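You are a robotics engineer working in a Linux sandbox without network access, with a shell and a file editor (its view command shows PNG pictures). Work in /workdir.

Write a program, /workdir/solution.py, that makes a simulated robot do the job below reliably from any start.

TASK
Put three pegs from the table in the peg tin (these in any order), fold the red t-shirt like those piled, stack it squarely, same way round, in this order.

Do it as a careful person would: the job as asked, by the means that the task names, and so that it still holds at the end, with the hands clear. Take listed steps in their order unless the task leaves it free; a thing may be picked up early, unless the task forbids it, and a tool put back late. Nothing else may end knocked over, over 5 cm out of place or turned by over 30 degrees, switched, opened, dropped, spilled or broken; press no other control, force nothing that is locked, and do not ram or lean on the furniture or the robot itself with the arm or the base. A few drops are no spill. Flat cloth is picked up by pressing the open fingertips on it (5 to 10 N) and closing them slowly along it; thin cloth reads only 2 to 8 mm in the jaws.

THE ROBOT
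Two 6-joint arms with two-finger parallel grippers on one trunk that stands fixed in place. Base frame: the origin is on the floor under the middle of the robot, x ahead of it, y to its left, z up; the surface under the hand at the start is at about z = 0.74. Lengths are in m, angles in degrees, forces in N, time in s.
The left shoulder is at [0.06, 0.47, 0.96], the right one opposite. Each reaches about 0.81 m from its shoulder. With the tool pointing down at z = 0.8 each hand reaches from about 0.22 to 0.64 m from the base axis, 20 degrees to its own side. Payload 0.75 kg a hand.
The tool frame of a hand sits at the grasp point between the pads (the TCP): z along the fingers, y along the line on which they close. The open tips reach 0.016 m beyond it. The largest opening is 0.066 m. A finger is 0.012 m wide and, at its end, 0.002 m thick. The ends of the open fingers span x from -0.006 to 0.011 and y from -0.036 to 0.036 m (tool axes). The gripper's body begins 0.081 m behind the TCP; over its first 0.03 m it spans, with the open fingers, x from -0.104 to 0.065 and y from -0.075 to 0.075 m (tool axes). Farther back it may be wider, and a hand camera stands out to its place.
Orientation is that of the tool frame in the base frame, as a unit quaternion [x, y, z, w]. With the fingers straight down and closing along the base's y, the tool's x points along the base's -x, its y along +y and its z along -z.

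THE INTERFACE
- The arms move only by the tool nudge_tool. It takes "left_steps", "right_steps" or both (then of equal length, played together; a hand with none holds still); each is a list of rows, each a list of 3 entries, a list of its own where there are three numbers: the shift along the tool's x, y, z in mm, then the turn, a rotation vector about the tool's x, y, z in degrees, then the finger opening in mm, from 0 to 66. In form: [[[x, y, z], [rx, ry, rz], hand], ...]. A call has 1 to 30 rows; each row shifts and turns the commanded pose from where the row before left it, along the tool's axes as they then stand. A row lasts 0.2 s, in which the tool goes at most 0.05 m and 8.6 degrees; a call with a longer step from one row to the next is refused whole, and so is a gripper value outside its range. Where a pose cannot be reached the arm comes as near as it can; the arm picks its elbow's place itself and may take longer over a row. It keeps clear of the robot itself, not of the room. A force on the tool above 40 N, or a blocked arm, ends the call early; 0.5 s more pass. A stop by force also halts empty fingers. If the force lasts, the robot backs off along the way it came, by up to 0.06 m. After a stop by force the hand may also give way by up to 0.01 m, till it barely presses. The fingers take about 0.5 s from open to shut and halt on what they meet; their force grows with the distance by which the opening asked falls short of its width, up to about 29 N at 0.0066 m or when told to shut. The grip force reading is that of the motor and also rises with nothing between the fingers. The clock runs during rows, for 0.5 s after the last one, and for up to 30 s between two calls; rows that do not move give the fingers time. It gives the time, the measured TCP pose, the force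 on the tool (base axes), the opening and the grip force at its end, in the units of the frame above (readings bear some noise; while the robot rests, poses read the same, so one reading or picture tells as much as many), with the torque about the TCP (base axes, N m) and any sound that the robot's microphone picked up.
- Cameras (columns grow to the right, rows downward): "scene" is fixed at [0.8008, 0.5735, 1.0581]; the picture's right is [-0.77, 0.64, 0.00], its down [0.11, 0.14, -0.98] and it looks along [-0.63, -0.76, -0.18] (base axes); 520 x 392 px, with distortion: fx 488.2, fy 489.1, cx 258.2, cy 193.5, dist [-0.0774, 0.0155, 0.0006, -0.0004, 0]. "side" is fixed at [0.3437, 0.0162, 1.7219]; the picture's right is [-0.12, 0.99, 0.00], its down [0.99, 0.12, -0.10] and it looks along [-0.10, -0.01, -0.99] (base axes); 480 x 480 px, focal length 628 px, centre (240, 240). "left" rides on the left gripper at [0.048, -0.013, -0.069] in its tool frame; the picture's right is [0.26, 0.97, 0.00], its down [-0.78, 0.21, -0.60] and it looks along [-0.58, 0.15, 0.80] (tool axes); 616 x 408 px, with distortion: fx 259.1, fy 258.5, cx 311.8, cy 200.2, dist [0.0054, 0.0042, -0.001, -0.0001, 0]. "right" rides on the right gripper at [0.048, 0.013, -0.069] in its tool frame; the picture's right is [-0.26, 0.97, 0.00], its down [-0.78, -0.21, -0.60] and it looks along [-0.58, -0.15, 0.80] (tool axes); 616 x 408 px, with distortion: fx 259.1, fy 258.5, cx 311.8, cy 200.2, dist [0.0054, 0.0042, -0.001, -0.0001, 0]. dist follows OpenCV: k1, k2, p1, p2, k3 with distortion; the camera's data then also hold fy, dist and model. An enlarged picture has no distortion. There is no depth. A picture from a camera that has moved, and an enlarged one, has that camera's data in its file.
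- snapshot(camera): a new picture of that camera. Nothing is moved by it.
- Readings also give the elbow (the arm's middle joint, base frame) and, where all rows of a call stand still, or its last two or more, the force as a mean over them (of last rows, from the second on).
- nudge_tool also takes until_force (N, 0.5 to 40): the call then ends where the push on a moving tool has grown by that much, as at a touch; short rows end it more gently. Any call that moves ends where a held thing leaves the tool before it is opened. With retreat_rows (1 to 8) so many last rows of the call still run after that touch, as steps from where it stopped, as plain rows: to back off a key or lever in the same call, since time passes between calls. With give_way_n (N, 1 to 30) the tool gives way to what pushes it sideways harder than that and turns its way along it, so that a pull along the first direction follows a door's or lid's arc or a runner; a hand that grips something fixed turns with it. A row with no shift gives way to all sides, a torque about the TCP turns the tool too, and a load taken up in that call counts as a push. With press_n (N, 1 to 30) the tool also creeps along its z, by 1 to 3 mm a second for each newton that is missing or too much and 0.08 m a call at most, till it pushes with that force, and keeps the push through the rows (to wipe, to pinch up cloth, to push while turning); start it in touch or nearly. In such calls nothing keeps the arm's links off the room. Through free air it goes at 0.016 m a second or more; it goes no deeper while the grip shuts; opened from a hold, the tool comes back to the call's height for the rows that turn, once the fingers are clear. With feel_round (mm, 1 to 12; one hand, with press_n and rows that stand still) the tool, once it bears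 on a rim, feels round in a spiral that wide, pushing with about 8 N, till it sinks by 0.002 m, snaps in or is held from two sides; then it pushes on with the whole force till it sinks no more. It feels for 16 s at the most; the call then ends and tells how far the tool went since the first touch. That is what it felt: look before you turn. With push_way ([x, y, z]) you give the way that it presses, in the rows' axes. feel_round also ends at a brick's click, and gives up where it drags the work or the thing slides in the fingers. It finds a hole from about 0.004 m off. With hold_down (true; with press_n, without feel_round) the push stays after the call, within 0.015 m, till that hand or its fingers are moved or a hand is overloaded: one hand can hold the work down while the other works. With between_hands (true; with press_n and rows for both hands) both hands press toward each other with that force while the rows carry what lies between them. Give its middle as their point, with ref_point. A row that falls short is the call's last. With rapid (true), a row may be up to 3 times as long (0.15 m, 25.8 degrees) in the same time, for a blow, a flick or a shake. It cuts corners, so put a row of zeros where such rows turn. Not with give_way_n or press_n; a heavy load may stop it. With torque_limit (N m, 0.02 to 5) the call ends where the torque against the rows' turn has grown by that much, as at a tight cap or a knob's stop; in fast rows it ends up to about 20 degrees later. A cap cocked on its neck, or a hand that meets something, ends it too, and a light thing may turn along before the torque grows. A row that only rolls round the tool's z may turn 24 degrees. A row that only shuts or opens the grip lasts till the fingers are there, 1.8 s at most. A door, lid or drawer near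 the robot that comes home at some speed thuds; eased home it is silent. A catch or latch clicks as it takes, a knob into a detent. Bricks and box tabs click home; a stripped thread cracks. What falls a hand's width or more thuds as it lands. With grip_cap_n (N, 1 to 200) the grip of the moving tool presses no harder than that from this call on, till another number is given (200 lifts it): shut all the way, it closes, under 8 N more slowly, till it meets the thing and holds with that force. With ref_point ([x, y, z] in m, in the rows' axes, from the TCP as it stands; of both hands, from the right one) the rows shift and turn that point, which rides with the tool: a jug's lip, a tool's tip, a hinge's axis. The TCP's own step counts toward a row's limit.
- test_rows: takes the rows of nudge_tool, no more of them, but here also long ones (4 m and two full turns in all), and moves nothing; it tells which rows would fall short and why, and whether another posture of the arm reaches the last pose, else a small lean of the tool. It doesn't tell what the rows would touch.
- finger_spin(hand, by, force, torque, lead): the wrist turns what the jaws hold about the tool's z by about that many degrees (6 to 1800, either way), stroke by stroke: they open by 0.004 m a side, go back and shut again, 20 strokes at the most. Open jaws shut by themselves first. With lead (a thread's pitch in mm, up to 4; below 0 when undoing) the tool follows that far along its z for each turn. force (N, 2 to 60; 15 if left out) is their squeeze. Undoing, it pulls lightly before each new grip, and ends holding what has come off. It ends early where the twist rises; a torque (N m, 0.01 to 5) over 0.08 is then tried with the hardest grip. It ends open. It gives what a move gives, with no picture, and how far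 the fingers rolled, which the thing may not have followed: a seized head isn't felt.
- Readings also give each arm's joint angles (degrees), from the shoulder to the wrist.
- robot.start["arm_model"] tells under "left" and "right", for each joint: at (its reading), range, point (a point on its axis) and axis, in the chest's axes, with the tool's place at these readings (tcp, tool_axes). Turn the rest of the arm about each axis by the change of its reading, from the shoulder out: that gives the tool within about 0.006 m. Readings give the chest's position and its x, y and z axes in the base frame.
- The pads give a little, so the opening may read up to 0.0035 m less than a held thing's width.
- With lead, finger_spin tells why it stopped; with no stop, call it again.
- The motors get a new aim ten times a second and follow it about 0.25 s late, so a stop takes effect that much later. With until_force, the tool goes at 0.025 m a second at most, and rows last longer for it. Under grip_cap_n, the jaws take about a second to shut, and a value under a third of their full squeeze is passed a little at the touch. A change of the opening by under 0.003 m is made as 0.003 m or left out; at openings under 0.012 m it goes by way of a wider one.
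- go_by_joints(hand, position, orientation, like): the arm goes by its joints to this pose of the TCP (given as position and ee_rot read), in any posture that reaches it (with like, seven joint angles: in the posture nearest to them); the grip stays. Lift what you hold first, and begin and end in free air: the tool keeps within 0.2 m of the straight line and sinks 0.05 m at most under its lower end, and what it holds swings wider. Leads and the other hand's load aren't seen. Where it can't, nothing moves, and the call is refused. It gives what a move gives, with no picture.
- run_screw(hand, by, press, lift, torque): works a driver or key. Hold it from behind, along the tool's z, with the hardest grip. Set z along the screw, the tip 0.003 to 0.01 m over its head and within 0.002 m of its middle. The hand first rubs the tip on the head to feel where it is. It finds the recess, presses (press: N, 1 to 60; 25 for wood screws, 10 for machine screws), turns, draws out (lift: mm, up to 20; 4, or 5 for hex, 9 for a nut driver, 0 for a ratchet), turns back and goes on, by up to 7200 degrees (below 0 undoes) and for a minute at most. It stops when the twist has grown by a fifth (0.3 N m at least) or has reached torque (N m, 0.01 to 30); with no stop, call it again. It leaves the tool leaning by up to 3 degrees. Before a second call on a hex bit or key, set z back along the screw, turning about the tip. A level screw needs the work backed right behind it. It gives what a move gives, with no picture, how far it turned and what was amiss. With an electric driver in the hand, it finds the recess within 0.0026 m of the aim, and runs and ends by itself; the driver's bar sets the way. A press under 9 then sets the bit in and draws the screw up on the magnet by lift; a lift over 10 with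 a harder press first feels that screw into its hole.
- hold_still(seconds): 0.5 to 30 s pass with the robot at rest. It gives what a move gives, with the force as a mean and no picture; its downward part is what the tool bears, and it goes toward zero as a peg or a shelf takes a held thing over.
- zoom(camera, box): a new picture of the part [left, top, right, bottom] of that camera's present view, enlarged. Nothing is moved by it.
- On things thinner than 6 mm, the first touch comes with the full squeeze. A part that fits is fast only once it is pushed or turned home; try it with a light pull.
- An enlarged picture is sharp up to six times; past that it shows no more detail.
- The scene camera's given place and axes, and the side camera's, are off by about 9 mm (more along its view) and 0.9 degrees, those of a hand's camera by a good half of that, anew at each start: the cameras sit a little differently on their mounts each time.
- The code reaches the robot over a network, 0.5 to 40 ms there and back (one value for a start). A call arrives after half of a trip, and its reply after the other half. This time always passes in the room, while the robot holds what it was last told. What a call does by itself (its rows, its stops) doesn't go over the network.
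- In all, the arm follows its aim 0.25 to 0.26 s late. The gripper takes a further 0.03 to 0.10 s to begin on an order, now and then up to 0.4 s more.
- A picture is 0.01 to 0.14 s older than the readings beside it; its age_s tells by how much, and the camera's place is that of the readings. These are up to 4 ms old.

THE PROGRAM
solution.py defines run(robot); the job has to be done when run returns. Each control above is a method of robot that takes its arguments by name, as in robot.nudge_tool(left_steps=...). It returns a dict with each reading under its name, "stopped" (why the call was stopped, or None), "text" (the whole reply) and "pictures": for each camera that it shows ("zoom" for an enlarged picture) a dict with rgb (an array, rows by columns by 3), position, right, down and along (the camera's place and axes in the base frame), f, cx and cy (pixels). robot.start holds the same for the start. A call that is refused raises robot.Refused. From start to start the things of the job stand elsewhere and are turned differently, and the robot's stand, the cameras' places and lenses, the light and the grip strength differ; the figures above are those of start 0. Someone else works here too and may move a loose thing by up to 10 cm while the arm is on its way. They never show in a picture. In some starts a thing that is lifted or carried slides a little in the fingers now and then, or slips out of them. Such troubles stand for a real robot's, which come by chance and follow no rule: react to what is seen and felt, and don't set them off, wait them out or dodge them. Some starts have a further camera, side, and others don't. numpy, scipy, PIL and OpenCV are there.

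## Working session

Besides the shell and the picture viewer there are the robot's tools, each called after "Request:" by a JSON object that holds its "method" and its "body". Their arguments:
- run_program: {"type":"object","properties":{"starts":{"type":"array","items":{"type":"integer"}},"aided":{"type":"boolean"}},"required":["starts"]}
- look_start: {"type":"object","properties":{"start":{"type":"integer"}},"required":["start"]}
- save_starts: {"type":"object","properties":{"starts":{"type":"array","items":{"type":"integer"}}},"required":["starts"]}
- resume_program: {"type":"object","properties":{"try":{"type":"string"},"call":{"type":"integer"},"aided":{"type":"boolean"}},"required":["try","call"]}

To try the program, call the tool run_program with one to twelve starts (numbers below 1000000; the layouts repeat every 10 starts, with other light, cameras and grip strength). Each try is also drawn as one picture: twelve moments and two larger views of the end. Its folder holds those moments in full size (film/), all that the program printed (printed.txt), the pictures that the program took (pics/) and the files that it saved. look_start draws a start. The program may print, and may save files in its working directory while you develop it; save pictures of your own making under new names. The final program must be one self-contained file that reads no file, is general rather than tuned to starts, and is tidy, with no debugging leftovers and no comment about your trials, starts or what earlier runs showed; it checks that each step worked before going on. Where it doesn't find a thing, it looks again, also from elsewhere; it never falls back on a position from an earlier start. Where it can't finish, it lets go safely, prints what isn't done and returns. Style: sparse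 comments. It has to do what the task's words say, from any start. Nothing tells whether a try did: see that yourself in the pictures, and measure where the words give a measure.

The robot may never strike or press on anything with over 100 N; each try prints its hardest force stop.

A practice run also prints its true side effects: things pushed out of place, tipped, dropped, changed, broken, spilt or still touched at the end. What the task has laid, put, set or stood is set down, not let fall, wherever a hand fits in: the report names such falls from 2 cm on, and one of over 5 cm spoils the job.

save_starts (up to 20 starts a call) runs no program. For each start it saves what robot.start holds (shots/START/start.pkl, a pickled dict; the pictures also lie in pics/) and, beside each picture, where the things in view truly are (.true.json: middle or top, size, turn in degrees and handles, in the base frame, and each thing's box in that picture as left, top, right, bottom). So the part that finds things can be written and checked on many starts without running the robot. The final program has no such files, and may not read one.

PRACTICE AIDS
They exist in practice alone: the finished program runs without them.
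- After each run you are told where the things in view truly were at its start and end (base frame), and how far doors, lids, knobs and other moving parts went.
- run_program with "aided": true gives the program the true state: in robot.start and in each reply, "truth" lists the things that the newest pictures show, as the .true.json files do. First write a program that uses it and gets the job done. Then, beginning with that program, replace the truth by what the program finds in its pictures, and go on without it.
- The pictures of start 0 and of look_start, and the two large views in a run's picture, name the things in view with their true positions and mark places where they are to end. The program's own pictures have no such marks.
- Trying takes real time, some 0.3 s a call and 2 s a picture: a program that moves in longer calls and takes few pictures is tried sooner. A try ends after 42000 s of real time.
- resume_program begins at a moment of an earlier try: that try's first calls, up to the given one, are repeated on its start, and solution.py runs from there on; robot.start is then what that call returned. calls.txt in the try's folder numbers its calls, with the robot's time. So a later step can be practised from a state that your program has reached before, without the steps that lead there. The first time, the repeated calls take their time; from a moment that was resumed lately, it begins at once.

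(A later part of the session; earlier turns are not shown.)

```bash
cd /workdir && cat src/d_shirt.py
```

```text
# ---------------------------------------------------------------- the shirt

# Half the outline of a shirt that lies flat: along it from the collar's tips, and across.
HALF_SHIRT = np.array([(-0.007, 0), (0, 0.055), (-0.018, 0.07), (-0.043, 0.15), (-0.095, 0.245),
                       (-0.183, 0.197), (-0.17, 0.153), (-0.4, 0.153)])
SHIRT = np.r_[HALF_SHIRT[:0:-1] * [1, -1], HALF_SHIRT]
HEM, FLANK = HALF_SHIRT[-1]
COLLAR_X = 0.235


def shirt_depth(points):
    """How far inside the flat shirt's outline the points lie; below 0 outside."""
    place = np.array([0.7, 0.0, 0.0])
    shape = filled(to_table(place, SHIRT))
    return sample(distance_to(~shape) - distance_to(shape), to_table(place, points))


SHIRT_POINTS = lattice(0.48, 0.56, 0.004) + [HEM / 2, 0]
SHIRT_DEPTH = shirt_depth(SHIRT_POINTS)


class Cloth:
    """The red shirt's outline, from above."""

    def __init__(self, views, area, z, level):
        red, count = share(views, "red", z)
        self.mask = ndimage.binary_fill_holes(largest(grow(grow((red > level) & area, 1), -1)))
        self.points = SPOTS[self.mask]
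        self.evidence = blur((2.0 * self.mask - 1) * (count > 0), 1.5)
        self.face_up = (share(views, "yellow", z)[0][grow(self.mask, -4)] > 0.5).sum() > 40

    def tip(self, direction, among=slice(None)):
        points = self.points[among]
        reach = points @ unit(direction)
        return points[reach > reach.max() - 0.003].mean(0)

    def corners(self):
        """The corners of the largest triangle in the outline."""
        hull = cv2.convexHull(np.float32(self.points))[:, 0].astype(float)
        a, b = hull[:, None, None] - hull, hull[None, :, None] - hull
        area = a[..., 0] * b[..., 1] - a[..., 1] * b[..., 0]
        return hull[list(np.unravel_index(area.argmax(), area.shape))]

    def find(self, angles=range(-180, 180, 10)):
        """The place of the flat shirt that best covers the outline."""
        weights = np.where(SHIRT_DEPTH > 0, 1.0, -1.0 * (SHIRT_DEPTH > -0.025))
        weights *= np.where(abs(SHIRT_POINTS[:, 1]) > FLANK + 0.025, 0.5, 1)
        middle = [HEM / 2, 0]
        near = norm(SPOTS - self.points.mean(0)) < 0.08
        place, _ = search(self.evidence, SHIRT_POINTS - middle, weights, angles, near, 4)
        return np.r_[to_table(place, np.negative(middle)), place[2]]

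    def fit(self, place, part):
        """The place near this one at which that part of the shirt's outline fits best."""
        part = part & (abs(SHIRT_DEPTH) < 0.02)
        middle = SHIRT_POINTS[part].mean(0)
        fitted, _ = refine(self.evidence, SHIRT_POINTS[part] - middle, np.sign(SHIRT_DEPTH[part]),
                           np.r_[to_table(place, middle), place[2]])
        return np.r_[to_table(fitted, -middle), fitted[2]]

    def cover(self, place, part):
        return np.mean(sample(self.evidence, to_table(place, SHIRT_POINTS[part & (SHIRT_DEPTH > 0.005)])) >= 0)


def dip(p, opening):
    """How far the lowest corner of the fingertips lies under the pose."""
    across, along, _ = frame(p)[1][2]
    return (0.0085 * abs(across) + opening / 2 * abs(along)) * UP


def shifted(p, xy, up=0.0):
    return p + np.r_[xy[0], xy[1], up, 0, 0, 0]


class Folder:
    """Spreads, folds and stacks the shirt."""

    def __init__(self, room):
        self.room, self.body = room, room.body
        self.middle = min(0.02, SPOTS[room.table, 1].max() - 0.25)
        self.length, self.width = room.pile.length + 0.007, room.pile.width + 0.006
        self.place = None

    def area(self):
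        half = np.array([(0.2, 0.26), (0.66, 0.26), (0.74, 0.18)])
        return filled(np.r_[half, half[::-1] * [1, -1]] + [0, self.middle])

    def see(self, z=TABLE + 0.004, level=0.55):
        views = []
        for x, height, lean in ((0.27, 1.07, -8), (0.4, 1.04, -8)):
            views += self.room.look_from({h: pose((x, self.middle + 0.14 * SIDE[h]), height, 0, lean) for h in HANDS})
        return Cloth(views, self.room.table, z, level)

    def see_heap(self):
        room, views = self.room, []
        middle = self.see().points.mean(0)
        for turn in (0, -50):
            views += room.look_from({"left": pose(middle + 0.02 * way(turn), TABLE + 0.29, turn - 20, -20),
                "right": pose((middle[0] + 0.002 * turn, middle[1] - 0.32), TABLE + 0.28, 80 + turn / 3, 0)})
        return Cloth(views, room.table, TABLE + 0.006, 0.85)

    # ------------------------------------------------------------ taking hold and letting go

    def holds(self, hands=HANDS):
        return all(0.0008 < self.body.width(h) < 0.03 for h in hands)

    def stances(self, wishes, slack=0):
        """Poses like those wished for that are in reach and keep the hands apart."""
        arms = self.body.arm
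        poses = {h: arms[h].stance(p, slack) for h, p in wishes.items()}
        if len(poses) < 2 or hand_gap(*poses.values()) > 0.04:
            return poses
        inward = unit((wishes["right"] - wishes["left"])[:2])
        choices = [[arms[h].stance(p + np.r_[0, 0, 0, turn, SIDE[h] * apart * inward])
                    for turn in range(-slack, slack + 1, 10) for apart in (0, 9, 18, 30)] for h, p in wishes.items()]
        choices = [[(0.4 * abs(q[3] - p[3]) + norm(q[4:]) + 1.5 * abs(q[4:] @ way(q[3] + 90)), q) for q in options]
                   for options, p in zip(choices, wishes.values())]
        pairs = sorted(((a + b, p, q) for a, p in choices[0] for b, q in choices[1]), key=lambda pair: pair[0])
        _, *best = next((pair for pair in pairs if hand_gap(*pair[1:]) > 0.04), pairs[-1])
        return dict(zip(wishes, best))

    def take(self, edges, bite, opening, slack=0, yaws=None, hover=0.035):
        """Pinches up the edges, each a point and the way into the cloth; gives the poses held in, or None."""
        body = self.body
        yaws = yaws or {h: wrap(bearing(inward) + 90, body.arm[h].heading(edge), 180)
                        for h, (edge, inward) in edges.items()}
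        poses = self.stances({h: pose(edge + bite * inward, TABLE, yaws[h])
                              for h, (edge, inward) in edges.items()}, slack)
        starts, held = {}, {}
        for h, (edge, inward) in edges.items():
            closing = way(poses[h][3] + 90) * (way(poses[h][3] + 90) @ inward) * opening / 2
            starts[h] = np.r_[edge + bite * inward - closing, poses[h][2:]] + dip(poses[h], opening)
            held[h] = np.r_[edge + bite * inward - (1 - V.get('creep', 0.8)) * closing, poses[h][2:]] + dip(poses[h], 0)
        if not body.travel({h: p + hover * UP for h, p in starts.items()},
                           dict.fromkeys(edges, 1000 * opening), TABLE + hover + 0.07):
            return None
        lag = {h: body.lag(h) for h in edges}
        press = {h: lag[h] - 0.0047 * (body.arm[h].radius(p) / 0.37) ** 1.3 * UP for h, p in starts.items()}
        body.move(leg({h: p + lag[h] + 0.01 * UP for h, p in starts.items()}, speed=0.12),
                  leg({h: p + press[h] for h, p in starts.items()}, speed=0.045))
        close(edges, 'down')
        for _ in range(2):
            if body.move(leg({h: p + press[h] for h, p in held.items()}, dict.fromkeys(edges, 0), rows=4),
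                         leg({h: p + press[h] + 0.004 * UP for h, p in held.items()}, rows=2)):
                break
        close(edges, 'shut')
        if self.holds(edges):
            return held
        self.let_go(dict.fromkeys(edges, (0, 0)))
        return None

    def let_go(self, onward, opening=22):
        """Opens the hands and draws them on and up, so that what they held falls flat."""
        body = self.body
        here = {h: body.aim(h) for h in onward}
        for _ in range(2):
            if body.move(leg({h: p + 0.004 * UP for h, p in here.items()}, dict.fromkeys(onward, opening), rows=2),
                         leg({h: shifted(p, onward[h], 0.014) for h, p in here.items()}, speed=0.07, rows=2),
                         leg({h: shifted(p, onward[h], 0.085) for h, p in here.items()})):
                break
        close(onward, 'free')

    def put_down(self, poses, onward):
        body = self.body
        body.move(leg({h: p + dip(p, 0) + body.lag(h) for h, p in poses.items()}, speed=0.08))
        close(poses, 'land')
        held = self.holds(poses)
        self.let_go(onward)
        return held

    # ------------------------------------------------------------ spreading

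    def line(self, place, span, z, yaws, least=0):
        """Poses for both hands, that far apart across the place."""
        spots = {h: to_table(place, [0, SIDE[h] * span / 2]) for h in HANDS}
        for lean in range(least, 48, 5):
            poses = {h: arm.eased(arm.leaning(spots[h], z, yaws[h], lean, 90, arm.heading(spots[h])))
                     for h, arm in self.body.arm.items()}
            if hand_gap(*poses.values()) > 0.04:
                break
        return poses

    def swap(self, cloth):
        """Lays the heap's two near corners one behind the other, where each hand reaches both."""
        body = self.body
        corners = cloth.corners()
        corners = corners[np.argsort(corners[:, 0])[:2]]
        corners = dict(zip(HANDS, corners[np.argsort(-corners[:, 1])]))
        edges = {h: (p, unit(cloth.points.mean(0) - p)) for h, p in corners.items()}
        yaw = bearing(corners["right"] - corners["left"]) + 90
        held = self.take(edges, 0.025, 0.045, 40, dict.fromkeys(HANDS, yaw), 0.06)
        if held is None:
            return None
        spots = {"left": np.array([0.275, -0.01]), "right": np.array([0.505, -0.01])}
        ends = self.stances({h: pose(spots[h], TABLE + 0.008, min(held[h][3] + 80 - yaw, 85)) for h in HANDS}, 30)
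        back, lift = V['back'], V['lift']

        def on_the_way(t, up):
            poses = {h: held[h] + t * (ends[h] - held[h]) for h in HANDS}
            across = (poses["left"] - poses["right"])[:2]
            wider = max(0.21 + 0.03 * t - norm(across), 0) / 2 * unit(across)
            return leg({h: shifted(p, SIDE[h] * wider, up) for h, p in poses.items()})

        body.move(leg({h: p + 0.03 * UP for h, p in held.items()}, speed=0.15),
                  on_the_way(0, 0.08), on_the_way(0.33, lift), on_the_way(0.67, lift),
                  leg({h: shifted(p, (0, -back), lift) for h, p in ends.items()}),
                  leg({h: shifted(p, (0, -back), 0.05) for h, p in ends.items()}, speed=0.15),
                  leg({h: p + 0.012 * UP for h, p in ends.items()}, speed=0.12))
        self.put_down(ends, dict.fromkeys(HANDS, (0, 0)))
        return spots

    def take_swapped(self, cloth, spots):
        edges = {}
        for h, was, outward in (("left", "right", way(-55)), ("right", "left", way(-125))):
            edges[h] = cloth.tip(outward, norm(cloth.points - spots[was]) < 0.08), -outward
        say('SWAPPED', edges)
        held = self.take(edges, 0.022, 0.036, 40, {"left": -115, "right": -35})
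        if held:
            self.body.move(leg({h: p + 0.07 * UP for h, p in held.items()}, speed=0.15),
                           leg(self.line(np.array([0.4, self.middle, -45]), 0.24, 0.98, {"left": -65, "right": 0})))
        return held

    def lay(self, length, span, end, sign, drag, yaws):
        """Hangs the shirt from the hands and lays it out toward that x, away from the robot if sign is 1."""
        def at(x, height):
            return self.line(np.array([x, self.middle, 0]), span, TABLE + height, yaws)

        def on_slope(height):
            return at(end - sign * (height - 0.025 + (drag + 0.025) * min(1, (height - 0.025) / 0.15)), height)

        body, start = self.body, end - sign * (length + drag)
        here = np.mean([body.aim(h)[:3] for h in HANDS], 0)
        lifted = here[0] + np.clip(start - here[0], -0.22, 0.22)
        body.move(leg(at((here[0] + lifted) / 2, max(0.2, here[2] - TABLE + 0.05))), leg(at(lifted, length + 0.06)),
                  leg(at(start, length + 0.06)), leg(at(start, length + 0.03), rows=3))
        mark('hung')
        body.move(*[leg(on_slope(height)) for height in (length - 0.03, 0.175, 0.1, 0.05, 0.025)])
        return self.put_down(at(end, 0.008), {h: (0.022 * sign, 0.008 * SIDE[h]) for h in HANDS})

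    def locate(self, cloth, angle):
        """The shirt's place, from the middle of its collar and of its hem."""
        u, v = SHIRT_POINTS.T
        rough = cloth.find(range(angle - 40, angle + 41, 10))
        collar = cloth.fit(rough, (u > -0.07) & (abs(v) < 0.13))
        hem = cloth.fit(rough, u < -0.24)
        self.place = place = np.r_[collar[:2], wrap(bearing(collar[:2] - to_table(hem, [HEM, 0])), angle)]
        say('LOCATE', rough, collar, hem, place, 'len', norm(collar[:2] - to_table(hem, [HEM, 0])), 'band', cloth.cover(place, abs(v) < 0.1), 'all', cloth.cover(place, v < 1), cloth.face_up)

    def side_of(self, hand):
        """The sign of that hand's side across the shirt."""
        return SIDE[hand] * np.sign(way(self.place[2])[0])

    def spread_by_shoulders(self, cloth):
        u, v = to_thing(self.place, cloth.points).T
        edges, at = {}, V['shoulder']
        for h in HANDS:
            side = self.side_of(h)
            among = abs(v - side * at) < 0.006
            edges[h] = to_table(self.place, [u[among].max(), side * at]), -way(self.place[2] + 20 * side)
        held = self.take(edges, 0.016, 0.03, 40)
        if held is None:
            return False
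        span = norm((held["left"] - held["right"])[:2]) + 0.003
        self.body.move(leg({h: p + 0.05 * UP for h, p in held.items()}, speed=0.15))
        yaws = {h: -SIDE[h] * 70 for h in HANDS}
        return self.lay(0.35, span, COLLAR_X + 0.048, -1, 0.05, yaws)

    def spread_by_hem(self, cloth):
        edges = {}
        for h in HANDS:
            outward = way(self.place[2] + 135 * self.side_of(h))
            edges[h] = cloth.tip(outward, to_thing(self.place, cloth.points)[:, 0] < -0.28), -outward
        held = self.take(edges, 0.02, 0.032, 20)
        if held is None:
            return False
        self.body.move(leg({h: p + 0.05 * UP for h, p in held.items()}, speed=0.15))
        return self.lay(0.39, 0.284, COLLAR_X + 0.388, 1, V['hemdrag'], {h: -SIDE[h] * 45 for h in HANDS})

    # ------------------------------------------------------------ folding

    def fold(self, edges, crease, normal, height, bite, opening, slack=0, yaws=None):
        """Takes the edges and lays them over the crease, a point on it and the way across it."""
        body = self.body
        held = self.take(edges, bite, opening, slack) or self.take(edges, bite + 0.01, opening + 0.012, slack)
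        if held is None:
            return False
        half = {h: (crease - p[:2]) @ normal for h, p in held.items()}
        ends = self.stances({h: pose(p[:2] + 2 * half[h] * normal, TABLE + height, yaws[h] if yaws else p[3])
                             for h, p in held.items()})

        def at(t, trail):
            rise = {h: min((1 - abs(2 * t - 1)) * half[h] + 0.014, V['apex'] * half[h] + 0.004) + V['over'] * (0.3 < t < 0.7) for h in held}
            return leg({h: raised(p + t * (ends[h] - p), max(TABLE + rise[h], ends[h][2] * (t > 0.5)) + trail + dip(ends[h], 0)[2])
                        for h, p in held.items()}, speed=0.15, rows=2)

        body.move(at(0.02, 0.016), at(0.2, 0.016), at(0.42, 0.016))
        close(edges, 'apex')
        body.move(at(0.6, 0.008), at(0.8, 0), at(1, 0.008))
        return self.put_down(ends, dict.fromkeys(edges, V['sweep'] * normal))

    def fold_side(self, cloth, hand, part):
        """Folds in what lies farthest out on that hand's side; False if little does."""
        side, half = self.side_of(hand), self.width / 2 + 0.004
        along, out = way(self.place[2]), side * way(self.place[2] + 90)
        u, v = to_thing(self.place, cloth.points).T
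        if part == "sleeve":
            edge, height = cloth.tip(out + 0.2 * along, u > -0.23), 0.016
        elif part == "hem":
            edge, height = cloth.tip(out, abs(u - u[side * v > half + 0.02].min(initial=0) - V['up']) < 0.004 + (side * v < 0)), 0.014
        else:
            edge, height = cloth.tip(out), 0.018
        flap = (edge - self.place[:2]) @ out - half
        say('SIDE', hand, part, to_thing(self.place, edge), flap)
        if flap < 0.025:
            return False
        bite = min(V['bite'], flap / 2)
        self.fold({hand: (edge, -out)}, self.place[:2] + half * out, -out, height, bite, V['opening'], 10)
        return True

    def ends(self, cloth, sign, inset):
        """Two points on the collar's (1) or the other (-1) end of the outline, with the way in."""
        u, v = to_thing(self.place, cloth.points).T
        end = (sign * u > (sign * u).max() - 0.075) & (sign * u < (sign * u).max() - 0.03)
        edges = {}
        for h in HANDS:
            side = self.side_of(h)
            at = side * (np.percentile(side * v[end], 99) - inset)
            edges[h] = (to_table(self.place, [sign * (sign * u[abs(v - at) < 0.008]).max(), at]),
                        -sign * way(self.place[2]))
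        return edges

    def fold_hem(self, cloth):
        u, _ = to_thing(self.place, cloth.points).T
        crease = to_table(self.place, [u.max() - self.length - 0.006, 0])
        say('HEM', u.min(), u.max())
        return self.fold(self.ends(cloth, -1, 0.018), crease, way(self.place[2]), 0.026, 0.025, 0.04, 50,
                         {h: -SIDE[h] * 90 for h in HANDS})

    # ------------------------------------------------------------ stacking

    def over_pile(self, held, u, height, least=26):
        pile = self.room.pile
        span = norm((held["left"] - held["right"])[:2]) + 0.002
        place = np.r_[to_table(pile.place, [u, 0]), pile.place[2]]
        poses = self.line(place, span, pile.z + height, dict.fromkeys(HANDS, pile.place[2] - 90), least)
        poses["right"][4:] = 12 * way(pile.place[2] + 90)
        return poses

    def stack(self, cloth):
        body, pile = self.body, self.room.pile
        u, _ = to_thing(self.place, cloth.points).T
        edges, bite = self.ends(cloth, -1, 0.02), V['foldbite']
        length = u.max() - np.mean([to_thing(self.place, p)[0] for p, _ in edges.values()])
        say('PACKET', length, edges)
        held = self.take(edges, bite, bite + 0.02, 0, dict.fromkeys(HANDS, self.place[2] - 270), 0.05)
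        if held is None:
            return False
        hang, end, drag = length - bite, bite - length / 2, V['drag']
        along = way(self.place[2])
        body.move(*[leg({h: shifted(p, ahead * along, up) for h, p in held.items()}, speed=0.15)
                    for ahead, up in ((0.01, 0.05), (0.08, 0.16), (0.1, hang + 0.085))],
                  leg(self.over_pile(held, end + hang + drag, hang + 0.045), speed=0.18),
                  leg(self.over_pile(held, end + hang + drag, hang + 0.02), rows=2))
        mark('hanging', 1)
        body.move(*[leg(self.over_pile(held, end + t * (hang + drag), t * hang + up), speed=0.15)
                    for t, up in ((0.9, 0), (0.5, 0), (0.2, 0.008), (0, 0.03))])
        return self.put_down(self.over_pile(held, end, 0.018), dict.fromkeys(HANDS, -0.025 * way(pile.place[2])))

    def stack_strip(self, cloth):
        body, pile = self.body, self.room.pile
        u, _ = to_thing(self.place, cloth.points).T
        held = self.take(self.ends(cloth, 1, 0.018), 0.026, 0.04, 20, dict.fromkeys(HANDS, self.place[2] - 270), 0.04)
        if held is None:
            return False
        grip = np.mean([to_thing(self.place, p[:2])[0] for p in held.values()])
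        hang, drag = grip - u.min(), V['drag']
        near, end = -self.length / 2, self.length / 2 - (u.max() - grip)
        chest = end - near
        hem = near + hang - chest - 0.016
        say('STRIP', hang, chest, hem)
        along = way(self.place[2])
        body.move(*[leg({h: shifted(p, -ahead * along, up) for h, p in held.items()}, speed=0.2)
                    for ahead, up in ((0.02, 0.05), (0.16, 0.24), (0.2, hang + 0.085))],
                  leg(self.over_pile(held, hem + drag, hang + 0.045), speed=0.18),
                  leg(self.over_pile(held, hem + drag, hang + 0.02), rows=2))
        mark('hanging', 1)
        body.move(leg(self.over_pile(held, hem + drag - 0.03, hang - 0.03), speed=0.15),
                  leg(self.over_pile(held, near - 0.008, chest + 0.016), speed=0.15))
        mark('turn', 1)
        body.move(*[leg(self.over_pile(held, end - t * chest, t * chest + up), speed=0.15)
                    for t, up in ((0.8, 0.02), (0.2, 0.024), (0, 0.042))])
        return self.put_down(self.over_pile(held, end, 0.028), dict.fromkeys(HANDS, 0.025 * way(pile.place[2])))
```

```bash
cd /workdir && cat dev/exp11.py dev/spy.py dev/ids.py dev/build.sh dev/load.py dev/stages.py
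```

```text
V={}
def experiment(spy,S):
    global mark,close
    V.update(back=.03,lift=.12,seq='D2',shoulder=.135,hemdrag=.015,apex=.9,over=0,sweep=.03,bite=.015,opening=.028,creep=.8,up=.018,y=2,drag=.025,foldbite=.028)
    V.update({0:dict(seq='D3',y=5),
      1:dict(seq='B2',back=0,over=.02),
      2:dict(seq='D2',y=5,over=.02,bite=.022,opening=.04,shoulder=.115),
      3:dict(seq='B3',back=0,lift=.07,sweep=0.012),
      4:dict(seq='D3',over=.02,back=.05,bite=.02,opening=.034,creep=0),
      5:dict(seq='B2',y=5,lift=.2,shoulder=.15),
      6:dict(seq='D2',back=0,lift=.2,bite=.022,opening=.04,up=.03,drag=.04),
      7:dict(seq='D3',y=5,over=.035,hemdrag=.03,up=.03,drag=.01),
      8:dict(seq='B3',y=5,back=.05,bite=.02,opening=.03,creep=.4,over=.01),
      9:dict(seq='D2',back=0,lift=.07,over=.035,foldbite=.02,drag=.01),
      10:dict(seq='D1',lift=.2,back=.05,over=.02,bite=.012,opening=.022,foldbite=.035),
      11:dict(seq='D2',y=5,back=-.02,over=.01,creep=0,bite=.018,opening=.036,sweep=.04)}[S])
    say(V)
    room=Room(spy); body=room.body; _watch(spy,body); stage=['']
    def close(hands,tag):
        for h in hands: spy.snapshot(camera=h); _LOG[-1]['close']=(stage[0],tag)
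    def mark(tag,hands=0):
        if hands: close(HANDS,tag)
        peek(spy,stage[0]+tag)
    room.survey()
    say('pile',room.pile.place,room.pile.length,room.pile.width,room.pile.z,'tin',room.tin,'pegs',*room.pegs)
    say('stowed',room.stow_pegs())
    f=Folder(room); home=room.pile.place
    goal=np.array([.372,f.middle-.222,8]); tol=np.array([.02,.008,8])
    room.park_tin(f.area()|room.pile_lane(goal))
    over=(SPOTS[room.pile.mask,1].max()-(f.middle-.255))
    if over>0: room.seek_pile(); say('away',room.slide_pile(home+np.r_[(over+.02)*way(home[2]-90),0],np.array([.03,.008,10])))
    def see(tag,fn=f.see,**kw):
        n=len(_LOG); c=fn(**kw)
        for e in _LOG[n:]: e['tag']=tag
        peek(spy,tag); stage[0]=tag+'>'; return c
    for _ in range(3):
        spots=f.swap(see('heap',f.see_heap))
        if spots: break
    else: return
    for _ in range(3):
        if f.take_swapped(see('swapped'),spots): break
    else: return
    yaws={'left':-35,'right':35}; seq=V['seq']
    if seq[0]=='D': say('lay',f.lay(.39,.284,COLLAR_X+(.388 if seq=='D1' else .41),1,.02,yaws))
    else: say('lay',f.lay(.39,.284,.275,-1,.02,yaws))
    c=see('spread1'); f.locate(c,180*(seq[0]=='D')); u,v=SHIRT_POINTS.T
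    if c.cover(f.place,abs(v)<.1)<.7: say('not flat'); return
    if seq[1]!='1' or c.cover(f.place,abs(v)<.14)<.93:
        say('shoulders',f.spread_by_shoulders(c) or f.spread_by_shoulders(see('again'))); c=see('spread2'); f.locate(c,180)
    if seq[1]=='3' or c.cover(f.place,abs(v)<.1)<.9:
        say('hem',f.spread_by_hem(c) or f.spread_by_hem(see('again'))); c=see('spread3'); f.locate(c,180)
    if c.cover(f.place,abs(v)<.1)<.85: say('not flat'); return
    for h in HANDS:
        for part in ('sleeve','hem','rest'):
            if f.fold_side(c,h,part):
                c=see(h[0]+part); say('collar',c.fit(f.place,(u>-.05)&(abs(v)<.08)))
    if V['y']==2: say('hemfold',f.fold_hem(c)); c=see('packet',z=TABLE+.01,level=.7)
    room.seek_pile(); say('there',room.slide_pile(goal,tol,taken=c.mask))
    stage[0]='stack>'
    say('stack',f.stack(c) if V['y']==2 else f.stack_strip(c))
    def final(tag):
        n=len(_LOG); p=room.pile.place
        for turn in (-35,35): room.look_from({'right':room.lookout('right',p,turn),'left':room.stand_by(p)})
        room.look_from({'right':pose(p[:2]+[.02,.02],TABLE+.31,0,-18)})
        for e in _LOG[n:]: e['tag']=tag
        peek(spy,tag)
    final('stacked')
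    say('back',room.slide_pile(home,np.array([.012,.012,6]),'red')); say('tin',room.return_tin()); final('stacked2')
# dev only: records every call
import pickle as _pk, time as _tm, traceback as _tb, sys as _sys
_LOG=[]; _TXT=[]; _T0=_tm.time()
def say(*a):
    _TXT.append(' '.join(str(np.round(x,3) if isinstance(x,(np.ndarray,float)) else x) for x in a))
    with open('log.txt','a') as f: f.write(_TXT[-1]+'\n')
def _dump(): _pk.dump(_LOG,open('log.pkl','wb'))
def _who():
    return '<'.join([f.name for f in _tb.extract_stack()[::-1] if f.name not in('_who','call','move','look','<listcomp>','travel','can','run','_run')][:2])
class Spy:
    def __init__(s,r):
        s.r=r; s.Refused=r.Refused; s.start=r.start; s.n=0; s.body=None; s.truth={}; s.note(r.start,'start',{})
    def note(s,o,name,kw):
        e={k:v for k,v in o.items() if k!='pictures'}; e.update(n=s.n,call=name,who=_who(),kw=kw,pictures={})
        for c,p in (o.get('pictures') or {}).items():
            e['pictures'][c]=dict(p,rgb=None,jpg=cv2.imencode('.jpg',p['rgb'],[cv2.IMWRITE_JPEG_QUALITY,97,cv2.IMWRITE_JPEG_SAMPLING_FACTOR,cv2.IMWRITE_JPEG_SAMPLING_FACTOR_444])[1])
        if s.body: e['offsets']={h:a.offsets.copy() for h,a in s.body.arm.items()}
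        for t in o.get('truth') or []: s.truth[t['name']]=t
        _LOG.append(e)
    def __getattr__(s,name):
        def call(**kw):
            try: o=getattr(s.r,name)(**kw)
            except s.r.Refused as x: say('REFUSED',name,_who(),x); raise
            s.n+=1; s.note(o,name,kw)
            if name=='test_rows' and 'fall short' in o['text']: say(f'#{s.n}',_who(),o['text'][:150].replace('\n',' '))
            return o
        return call
def _watch(spy,body):
    spy.body=body; mv=body.move
    def move(*legs,**kw):
        plan=body.plan(legs); goal={h:body.arm[h].true_pose(*r[-1][1]) for h,r in plan.items()}; t0=body.now['t']
        ok=mv(*legs,**kw); o=body.now
        say(f"#{spy.n} {_who()} rows {len(next(iter(plan.values())))} t {o['t']} real {_tm.time()-_T0:.0f}",'' if ok else f"FAILED {o['stopped']}",*[f"\n     {h[0]} {np.round(g[:3],3).tolist()} {np.round(g[3:]).tolist()} e {np.round((body.at(h)-g)[:3]*1e3).tolist()} F {o[h+'_force']} w {o[h+'_gripper_width']*1e3:.1f}" for h,g in goal.items()])
        return ok
    body.move=move
def peek(spy,tag,cams=('side','scene')):
    for c in cams:
        spy.snapshot(camera=c); _LOG[-1]['tag']=tag
    t=spy.truth.get('red t-shirt')
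    if t: say('   PEEK',tag,{k:v for k,v in t.items() if k not in('name','corners')})
    _dump()
def run(robot):
    spy=Spy(robot)
    try: experiment(spy,IDS.get(round(float(robot.start['pictures']['scene']['position'][0]),4)))
    except Exception: say(_tb.format_exc()); print(_tb.format_exc()[-300:])
    _dump()
IDS={0.8008: 0, 1.2731: 1, 1.221: 2, 0.8521: 3, 1.1736: 4, 0.7854: 5, 0.6925: 6, 0.9332: 7, 1.0234: 8, 1.1689: 9, 1.0603: 10, 1.5006: 11, 1.2394: 12, 0.9826: 13, 1.0272: 14, 1.3301: 15, 1.1309: 16, 0.6559: 17, 1.083: 18, 0.8615: 19, 0.6858: 20, 1.2409: 21, 1.2165: 22, 0.9083: 23, 1.235: 24, 0.9652: 25, 0.5314: 26, 1.0117: 27, 1.0739: 28, 1.5391: 29, 1.0499: 30, 1.1229: 31, 1.1837: 32, 0.8258: 33, 1.1676: 34, 0.9365: 35, 0.6017: 36, 1.0359: 37, 0.285: 38, 1.2058: 39}
#!/bin/sh
# usage: dev/build.sh dev/expN.py
cd /workdir; cat src/[a-y]_*.py dev/ids.py dev/spy.py $1 > solution.py; python -m pyflakes solution.py 2>/dev/null; python -c "import ast;ast.parse(open('solution.py').read())"
import pickle,glob,sys
exec(''.join(open(f).read() for f in sorted(glob.glob('/workdir/src/[a-y]_*.py'))))
exec(open('/workdir/dev/show.py').read())
def load(d):
    L=pickle.load(open(f'/workdir/runs/{d}/log.pkl','rb')); last={}
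    for e in L:
        last.update({k:v for k,v in e.items() if k.startswith(('left_','right_')) or k=='t'})
        for k,v in last.items(): e.setdefault(k,v)
    return L
def rgb_of(p): return cv2.imdecode(p['jpg'],1) if p.get('rgb') is None else p['rgb']
def views_of(L,es):
    arms={h:Arm(h,L[0]) for h in HANDS}; out=[]
    for e in es:
        for h in HANDS:
            if h in e['pictures']:
                if 'offsets' in e: arms[h].offsets=e['offsets'][h]
                p=dict(e['pictures'][h]); p['rgb']=rgb_of(p)
                v=View(p,arms[h],(np.array(e[h+'_position']),Rotation.from_quat(e[h+'_ee_rot']).as_matrix())); v.rgb=cv2.undistort(p['rgb'],v.lens,np.array(p.get('dist',[0.]*5))); v.e=e; v.hand=h; out.append(v)
    return out
def save(name,img): cv2.imwrite('/workdir/tmp/'+name,np.ascontiguousarray(np.uint8(np.clip(img,0,255))[...,::-1]))
def plan_rgb(V,z):
    acc=np.zeros((ROWS,COLUMNS,3)); w=np.zeros((ROWS,COLUMNS))
    for v in V:
        s=v.shows(v.clear,z)*((v.place[2]-z)/norm(np.dstack([SPOTS-v.place[:2],np.full((ROWS,COLUMNS),v.place[2]-z)])))**8
        acc+=v.flat(v.rgb,z)*s[...,None]; w+=s
    return acc/(w[...,None]+1e-9)
def tagged(L,tag): return views_of(L,[e for e in L if e.get('tag')==tag])
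def cut(o,x0=.74,x1=.2,y0=.3,y1=-.3):
    a,b=cell([x0,y0]).astype(int),cell([x1,y1]).astype(int); return np.uint8(o[a[0]:b[0],a[1]:b[1]].clip(0,255))
def peeked(L,tag,cam,k=-1):
    es=[e for e in L if e.get('tag')==tag and cam in e['pictures']]
    return rgb_of(es[k]['pictures'][cam]) if es else np.zeros((300,300,3),np.uint8)
def redcrop(im,size=260,pad=30):
    r=im.astype(float); m=(r[...,0]>1.45*r[...,1])&(r[...,2]>.85*r[...,1])&(r[...,0]>60)
    if m.sum()<50: return cv2.resize(im,(size,size))
    y,x=np.nonzero(largest(grow(m,4))); h=max(np.ptp(y),np.ptp(x))/2+pad; c=((x.min()+x.max())/2,(y.min()+y.max())/2)
    return cv2.resize(cv2.getRectSubPix(im,(int(2*h),int(2*h)),c),(size,size),interpolation=cv2.INTER_CUBIC)
exec(open('/workdir/dev/load.py').read())
run,starts,tags=sys.argv[1],sys.argv[2].split(','),sys.argv[3].split(','); ims=[]
for s in starts:
    L=load(f'{run}_start{s}')
    for tag in tags:
        V=tagged(L,tag)
        if not V: ims.append(np.zeros((270,270,3),np.uint8)); continue
        if tag.startswith('stacked'):
            t=[t for e in L for t in e.get('truth') or [] if 'yellow' in t['name']][-1]; c=t['centre']
            o=np.uint8(plan_rgb(V[-1:],.80)); drawbox(o,np.r_[c[:2],t['yaw']+90],(.229,.189)); o=cv2.resize(cut(o,c[0]+.18,c[0]-.18,c[1]+.18,c[1]-.18),(270,270))
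        else: o=cut(plan_rgb(V,.746),y0=.28,y1=-.26)
        ims.append(label(o,f'{s} {tag}'))
save('a.png',grid(ims,int(sys.argv[4]) if len(sys.argv)>4 else len(tags)))
```

```bash
cd /workdir && cat dev/fake.py dev/exp12.py dev/show.py; ls runs | tail -15; cat tmp/takes.py
```

```text
# dry run of solution.py against a kinematic stub with drawn pictures (catches typos and reach problems)
import json,os,importlib.util,time
exec(open('/workdir/dev/load.py').read())
import traceback
def m_who(): return '<'.join([f.name for f in traceback.extract_stack()[::-1] if f.name not in('m_who','nudge_tool','call','move','travel','experiment','run','<module>')][:3])
def tips(p,R): return p+R@TIP
class Fake:
    class Refused(Exception): pass
    def __init__(s,k,slip=()):
        s.start=pickle.load(open(f'/workdir/shots/{k}/start.pkl','rb')); s.slip=slip; s.takes=0
        T={(t['name'],tuple(t['centre'])):t for f in sorted(glob.glob(f'/workdir/shots/{k}/pics/*.true.json')) for t in json.load(open(f))['things'] if 'centre' in t}
        get=lambda n:[np.r_[t['centre'][:2],t.get('yaw',0)] for t in T.values() if t['name']==n]
        s.pegs=get('peg'); s.tin=get('peg tin')[0]; s.pile=get('folded yellow t-shirt')[0]+[0,0,90]
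        t=[t for t in T.values() if t['name']=='red t-shirt'][0]; oc=np.array(t['own_corners'])[:,:2]; c=np.array(t['centre'][:2])
        s.cloth=SPOTS[filled(cv2.convexHull(np.float32([oc[1],oc[0]+.35*(oc[0]-c),c+.09*unit(2*c-oc[0]-oc[1]),oc[2]]))[:,0])]; s.cz=TABLE+.004
        s.o=dict(s.start); s.arm={h:Arm(h,s.start) for h in HANDS}; s.held={}; s.g={h:66 for h in HANDS}
        s.P={h:(np.array(s.o[h+'_position']),Rotation.from_quat(s.o[h+'_ee_rot']).as_matrix()) for h in HANDS}
        s.mount={}
        for h in HANDS:
            p=s.start['pictures'][h]; t,R=s.P[h]; s.mount[h]=(R.T@(p['position']-t),R.T@np.array([p['right'],p['down'],p['along']]).T)
        rng=np.random.default_rng(k); s.wood=np.exp(blur(rng.normal(size=(ROWS,COLUMNS)),2)*.6)[...,None]*[170,158,137.]
        s.wood[(SPOTS[...,0]<.18)|(SPOTS[...,1]>.34)]=(60,60,60)
        s.pics=dict(s.start['pictures']); s.start['pictures']=dict(s.pics,**{h:s.snapshot(h)['pictures'][h] for h in HANDS})
    def snapshot(s,camera):
        if camera not in HANDS: return {'pictures':{camera:s.pics[camera]},'text':'','stopped':None}
        t,R=s.P[camera]; p=dict(s.pics[camera]); C=t+R@s.mount[camera][0]; A=R@s.mount[camera][1]
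        K=np.array([[p['f'],0,p['cx']],[0,p['fy'],p['cy']],[0,0,1]]); im=np.full((408,616,3),60,np.float32)
        def put(col,mask,z):
            H=np.array([[0,-CELL,CORNER[0]],[-CELL,0,CORNER[1]],[0,0,z]]); H[:,2]-=C
            mask=mask&(SPOTS@A[:2,2]>C@A[:,2]-z*A[2,2]+.02)
            m=cv2.warpPerspective(np.float32(mask),K@A.T@H,(616,408))[...,None]
            if np.ndim(col)==3: col=cv2.warpPerspective(np.float32(col),K@A.T@H,(616,408))
            im[:]=im*(1-m)+m*col
        box=lambda p,l,w,r=0: box_depth(to_thing(p,SPOTS),l,w,r)
        put(s.wood,np.ones((ROWS,COLUMNS),bool),TABLE); d=box(s.tin,.138,.108,.012)
        put((170,175,175),d>0,TABLE+.004)
        for z in(.008,.016): put((40,90,200),np.any([box(q,.08,.017)>0 for q in s.pegs],0),TABLE+z)
        for z in(.01,.02,.03): put((170,175,175),(d>0)&(d<.008),TABLE+z)
        put((230,235,235),(d>0)&(d<.004),TABLE+.04)
        m=box(s.pile,.229,.189)>0; put((40,90,200),m,TABLE+.012)
        put((200,180,80),m,TABLE+.034); put((160,144,64),m&(abs(norm(SPOTS-to_table(s.pile,[.12,0]))-.05)<.002),TABLE+.04)
        m=np.zeros((ROWS,COLUMNS),bool); i=np.clip(np.rint(cell(s.cloth)).astype(int),0,[ROWS-1,COLUMNS-1]); m[i[:,0],i[:,1]]=1
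        put((190,80,80),grow(grow(m,2),-2),s.cz)
        real=s.pics[camera]['rgb']; f=largest(grow(real.mean(2)<70,-4)&(np.arange(616)<300))|largest(grow(real.mean(2)<70,-4)&(np.arange(616)>320)); f[:110]=0; im[f]=30
        p.update(rgb=np.uint8(im.clip(0,255)),position=C.tolist(),right=A[:,0].tolist(),down=A[:,1].tolist(),along=A[:,2].tolist(),dist=[0.]*5)
        return {'pictures':{camera:p},'text':'','stopped':None}
    def bad(s,h,p,R):
        a=s.arm[h]; return not a.reaches(a.true_pose(p,R),-.002) or (lambda q:q[4]>base_lean(q)+4)(a.true_pose(p,R))
    def test_rows(s,**k):
        for h in HANDS:
            p,R=s.P[h]
            for d,r,g in k.get(h+'_steps',[]):
                p=p+R@d/1000; R=R@spin(np.radians(r))
                if s.bad(h,p,R): return {'text':'would fall short'}
        return {'text':'every row is in reach'}
    def hold_still(s,seconds): return s.o
    def nudge_tool(s,**k):
        hs=[h for h in HANDS if h+'_steps' in k]; n=len(k[hs[0]+'_steps']); assert 0<n<=30; worst=(1,); text=''; m=3 if k.get('rapid') else 1
        for i in range(n):
            for h in hs:
                d,r,g=k[h+'_steps'][i]; p,R=s.P[h]
                assert norm(d)<=50*m and norm(r)<=8.6*m and 0<=g<=66,(d,r,g)
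                p=p+R@d/1000; R=R@spin(np.radians(r))
                if s.bad(h,p,R): text='out of reach'; print('  REACH',m_who(),h,s.arm[h].true_pose(p,R).round(3).tolist()); continue
                s.P[h]=p,R; t=tips(p,R); yaw=s.arm[h].true_pose(p,R)[3]; H=s.held.get(h)
                if t[2]<TABLE+.03 and g>60 and box_depth(to_thing(s.pile,t[:2]),.229,.189)>-.0095:
                    if getattr(s,'push',None) is None: s.push=(h,to_thing([*t[:2],yaw],s.pile[:2]+(box_depth(to_thing(s.pile,t[:2]),.229,.189)+.009)*way(wrap(s.pile[2],bearing(s.pile[:2]-t[:2]),90))),s.pile[2]-yaw,to_thing(s.pile,s.cloth))
                    s.pile=np.r_[to_table([*t[:2],yaw],s.push[1]),yaw+s.push[2]]
                    if s.cz>TABLE+.04: s.cloth=to_table(s.pile,s.push[3])
                    s.last=t
                elif getattr(s,'push',None) and s.push[0]==h and t[2]>TABLE+.03: s.push=None
                if g==0 and s.g[h]>0:
                    for j,q in enumerate(s.pegs):
                        if norm(q[:2]-t[:2])<.015 and t[2]<TABLE+.02: s.held[h]=dict(kind='peg',j=j,yaw=yaw-q[2],w=.0147)
                    if h not in s.held and abs(box_depth(to_thing(s.tin,t[:2]),.138,.108))<.012 and t[2]<TABLE+.04: s.held[h]=dict(kind='tin',off=s.tin[:2]-t[:2],w=.002)
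                    if h not in s.held and norm(s.cloth-t[:2]).min()<.015 and t[2]<s.cz+.02:
                        s.takes+=1
                        if s.takes not in s.slip: s.held[h]=dict(kind='cloth',at=t[:2],top=0,w=.003,yaw=yaw,two=len(hs)==2)
                elif H and g>0:
                    del s.held[h]
                    if H['kind']=='peg': s.pegs[H['j']]=np.r_[t[:2],yaw-H['yaw']]
                    if H['kind']=='tin':
                        for q in s.pegs: q[:2]+=(t[:2]+H['off']-s.tin[:2])*(norm(q[:2]-s.tin[:2])<.06)
                        s.tin[:2]=t[:2]+H['off']
                    if H['kind']=='cloth':
                        mv=t[:2]-H['at']; o=tips(*s.P[HANDS[h=='left']]); mid=(t+o)/2; two=H['two']
                        if t[1]<-.08 and mid[1]<-.12 and two:
                            s.cloth=to_table(s.pile,lattice(.225,.185,.002)); s.cz=TABLE+.055
                        elif H['top']>1.11:
                            if h=='left':
                                far=mid[0]>.45; sh=abs(t[1]-o[1])<.2815 or abs(t[1]-o[1])>.287
                                s.cloth=SPOTS[filled(to_table([mid[0]-.388,mid[1],182] if far else [mid[0]-.048,mid[1],178] if sh else [mid[0]+.388,mid[1],-2],SHIRT))]
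                        elif two and abs(t[0]-o[0])>.15:
                            s.cloth=SPOTS[filled(np.array([[.265,-.02],[.51,-.02],[.45,.22],[.32,.22]]))]
                        elif norm(mv)>.02:
                            e=(s.cloth-(t[:2]+H['at'])/2)@unit(mv); f=(e<0)&(norm(s.cloth-H['at'])<.2); s.cloth[f]-=2*e[f,None]*unit(mv)
                elif H and H['kind']=='cloth': H['top']=max(H['top'],t[2])
                s.g[h]=g
            if text: break
            gap=hand_gap(*[s.arm[h].true_pose(*s.P[h]) for h in HANDS])
            if gap<min(.03,worst[0]): worst=(round(gap,3),i,n,*[s.arm[h].true_pose(*s.P[h]).round(2).tolist() for h in HANDS])
        if worst[0]<1: print('  GAP',m_who(),*worst)
        o=dict(s.o,text=text,stopped=None,t=round(s.o['t']+.5+.2*n,1),pictures={})
        for h in HANDS:
            p,R=s.P[h]; o[h+'_position']=(p+[0,0,max(TABLE-tips(p,R)[2],0)]).tolist(); o[h+'_ee_rot']=Rotation.from_matrix(R).as_quat().tolist()
            o[h+'_gripper_width']=max(s.g[h]/1000,s.held.get(h,{}).get('w',0))
        s.o=o; return o
for k in sys.argv[1].split(','):
    os.system(f'rm -rf /workdir/runs/fake{k}; mkdir /workdir/runs/fake{k}'); os.chdir(f'/workdir/runs/fake{k}')
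    sp=importlib.util.spec_from_file_location('s','/workdir/solution.py'); m=importlib.util.module_from_spec(sp); sp.loader.exec_module(m)
    r=Fake(int(k),[int(x) for x in sys.argv[2:]]); t0=time.time(); m.run(r)
    q=to_thing(r.pile,r.cloth); print(k,'sim',r.o['t'],'real',round(time.time()-t0),'cloth',q.min(0).round(3),q.max(0).round(3),'pegs in',sum(box_depth(to_thing(r.tin,p[:2]),.13,.1)>0 for p in r.pegs))
V={}
def experiment(spy,S):
    body=Body(spy.r); r=spy.r
    def short(poses):
        rows={}
        for h,ps in poses.items():
            was,axes=body.sent[h]; rows[h+'_steps']=[]
            for p in ps:
                tcp,new=frame(p); rows[h+'_steps'].append([(1000*(tcp-was)@axes).tolist(),np.degrees(Rotation.from_matrix(axes.T@new).as_rotvec()).tolist(),g]); was,axes=tcp,new
        return r.test_rows(**rows)['text']
    g=22
    body.move(leg({'left':pose((.3,.3),1.0,0),'right':pose((.3,-.45),1.0,0)}))
    for z in (.745,.77,.80,.82,.86):
      for yaw,lean in ((-84,26),(-60,26),(-45,26)):
        xs=np.arange(.30,.149,-.01)
        t=short({'left':[pose((.35,0),.95,yaw,lean,-73)]+[pose((x,-.14),z,yaw,lean,-73) for x in xs]})
        say('L',z,yaw,t[:230].replace('\n',' '))
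    for z in (.745,.77,.80,.82,.86):
      for yaw in (-82,0,98):
        t=short({'right':[pose((.35,-.3),.95,yaw,0)]+[pose((x,-.29),z,yaw,0) for x in xs]})
        say('R',z,yaw,t[:230].replace('\n',' '))
    for yl,yr in ((0,0),(-45,45),(-90,90),(90,-90),(-90,-90)):
        ds=np.arange(.30,.099,-.01)
        P={h:[pose((.35,SIDE[h]*.2),.9,y)]+[pose((.35,SIDE[h]*d/2),.8,y) for d in ds] for h,y in zip(HANDS,(yl,yr))}
        say('G',yl,yr,short(P)[:300].replace('\n',' '),np.round([hand_gap(a,b) for a,b in zip(*P.values())],3).tolist())
def classes(v):
    o=np.dstack([np.exp(v.grey)*.5]*3)
    for m,c in((v.wood,(90,130,150)),(v.tin,(255,255,255)),(v.red,(0,0,255)),(v.blue,(255,0,0)),(v.yellow,(0,255,255)),(~v.clear,(60,0,60))): o[m]=c
    return np.uint8(o)
def plan_view(V,z=TABLE+.01):
    o=np.zeros((ROWS,COLUMNS,3))
    for n,c in(('wood',(90,130,150)),('tin',(255,255,255)),('red',(0,0,255)),('blue',(255,0,0)),('yellow',(0,255,255))):
        o+=share(V,n,z)[0][...,None]*c
    return np.uint8(np.clip(o,0,255))
def draw(o,xy,c=(0,255,0),closed=True):
    p=np.int32(np.rint(cell(np.atleast_2d(xy))[:,::-1]))
    if len(p)==1: cv2.circle(o,tuple(p[0].tolist()),3,c,1)
    else: cv2.polylines(o,[p],closed,c,1)
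def drawbox(o,place,size,c=(0,255,0)): draw(o,to_table(place,np.array([[1,1],[1,-1],[-1,-1],[-1,1]])*np.array(size[:2])/2),c)
def grid(ims,n):
    h=max(i.shape[0] for i in ims); w=max(i.shape[1] for i in ims); ims=[np.pad(i,((0,h-i.shape[0]),(0,w-i.shape[1]),(0,0))) for i in ims]
    ims+=[ims[0]*0]*(-len(ims)%n); return np.vstack([np.hstack(ims[i:i+n]) for i in range(0,len(ims),n)])
def label(o,t): o=np.ascontiguousarray(o); cv2.putText(o,str(t),(3,14),0,.5,(0,255,0),1); return o
012_start7
012_start8
012_start9
fake0
fake1
fake10
fake11
fake2
fake3
fake4
fake5
fake6
fake7
fake8
fake9
import re,sys,glob
import numpy as np
run=sys.argv[1]
for s in sys.argv[2].split(','):
    T=open(f'/workdir/runs/{run}_start{s}/log.txt').read()
    B=re.split(r'\n(?=#)',T); ev=[]
    for b in B:
        m=re.match(r'#(\d+) (\S+) rows (\d+) t (\S+) real (\d+)',b)
        if not m: continue
        H={h:dict(p=eval(p),a=eval(a),e=eval(e),F=eval(F),w=float(w)) for h,p,a,e,F,w in re.findall(r'\n     (\w) (\[.*?\]) (\[.*?\]) e (\[.*?\]) F (\[.*?\]) w (\S+)',b)}
        ev.append((m[2],int(m[3]),float(m[4]),int(m[5]),H,'FAILED' in b.split('\n')[0]))
    for k,(who,n,t,real,H,f) in enumerate(ev):
        if who.startswith('take<') and n==6 and k>1 and ev[k-1][0]==who and ev[k-2][0]==who and all(v['w']<15 for v in H.values()) and all(v['w']>15 for v in ev[k-1][4].values()):
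            for h,v in H.items():
                d=ev[k-1][4][h]; yaw,lx,ly=d['a']; asd=-lx*np.sin(np.radians(yaw))+ly*np.cos(np.radians(yaw))
                print(s,who[5:13].ljust(8),h,f"x {d['p'][0]:.2f} y {d['p'][1]:.2f} lean {np.hypot(lx,ly):2.0f} aside {asd:3.0f} open {d['w']:.0f} z {1000*(d['p'][2]-.74)+d['e'][2]:3.0f} Fz {d['F'][2]:4.1f} | z {1000*(v['p'][2]-.74)+v['e'][2]:3.0f} F {v['F'][2]:4.1f} w {v['w']:.1f} dt {t-ev[k-1][2]:.1f}",'FAILED'*f,'MISS'*(v['w']<.8))
```

```bash
cd /workdir && python dev/stages.py 012 0,2,7,10 heap,swapped,spread1,spread2,rsleeve,stacked
```

```text
(no output)
```

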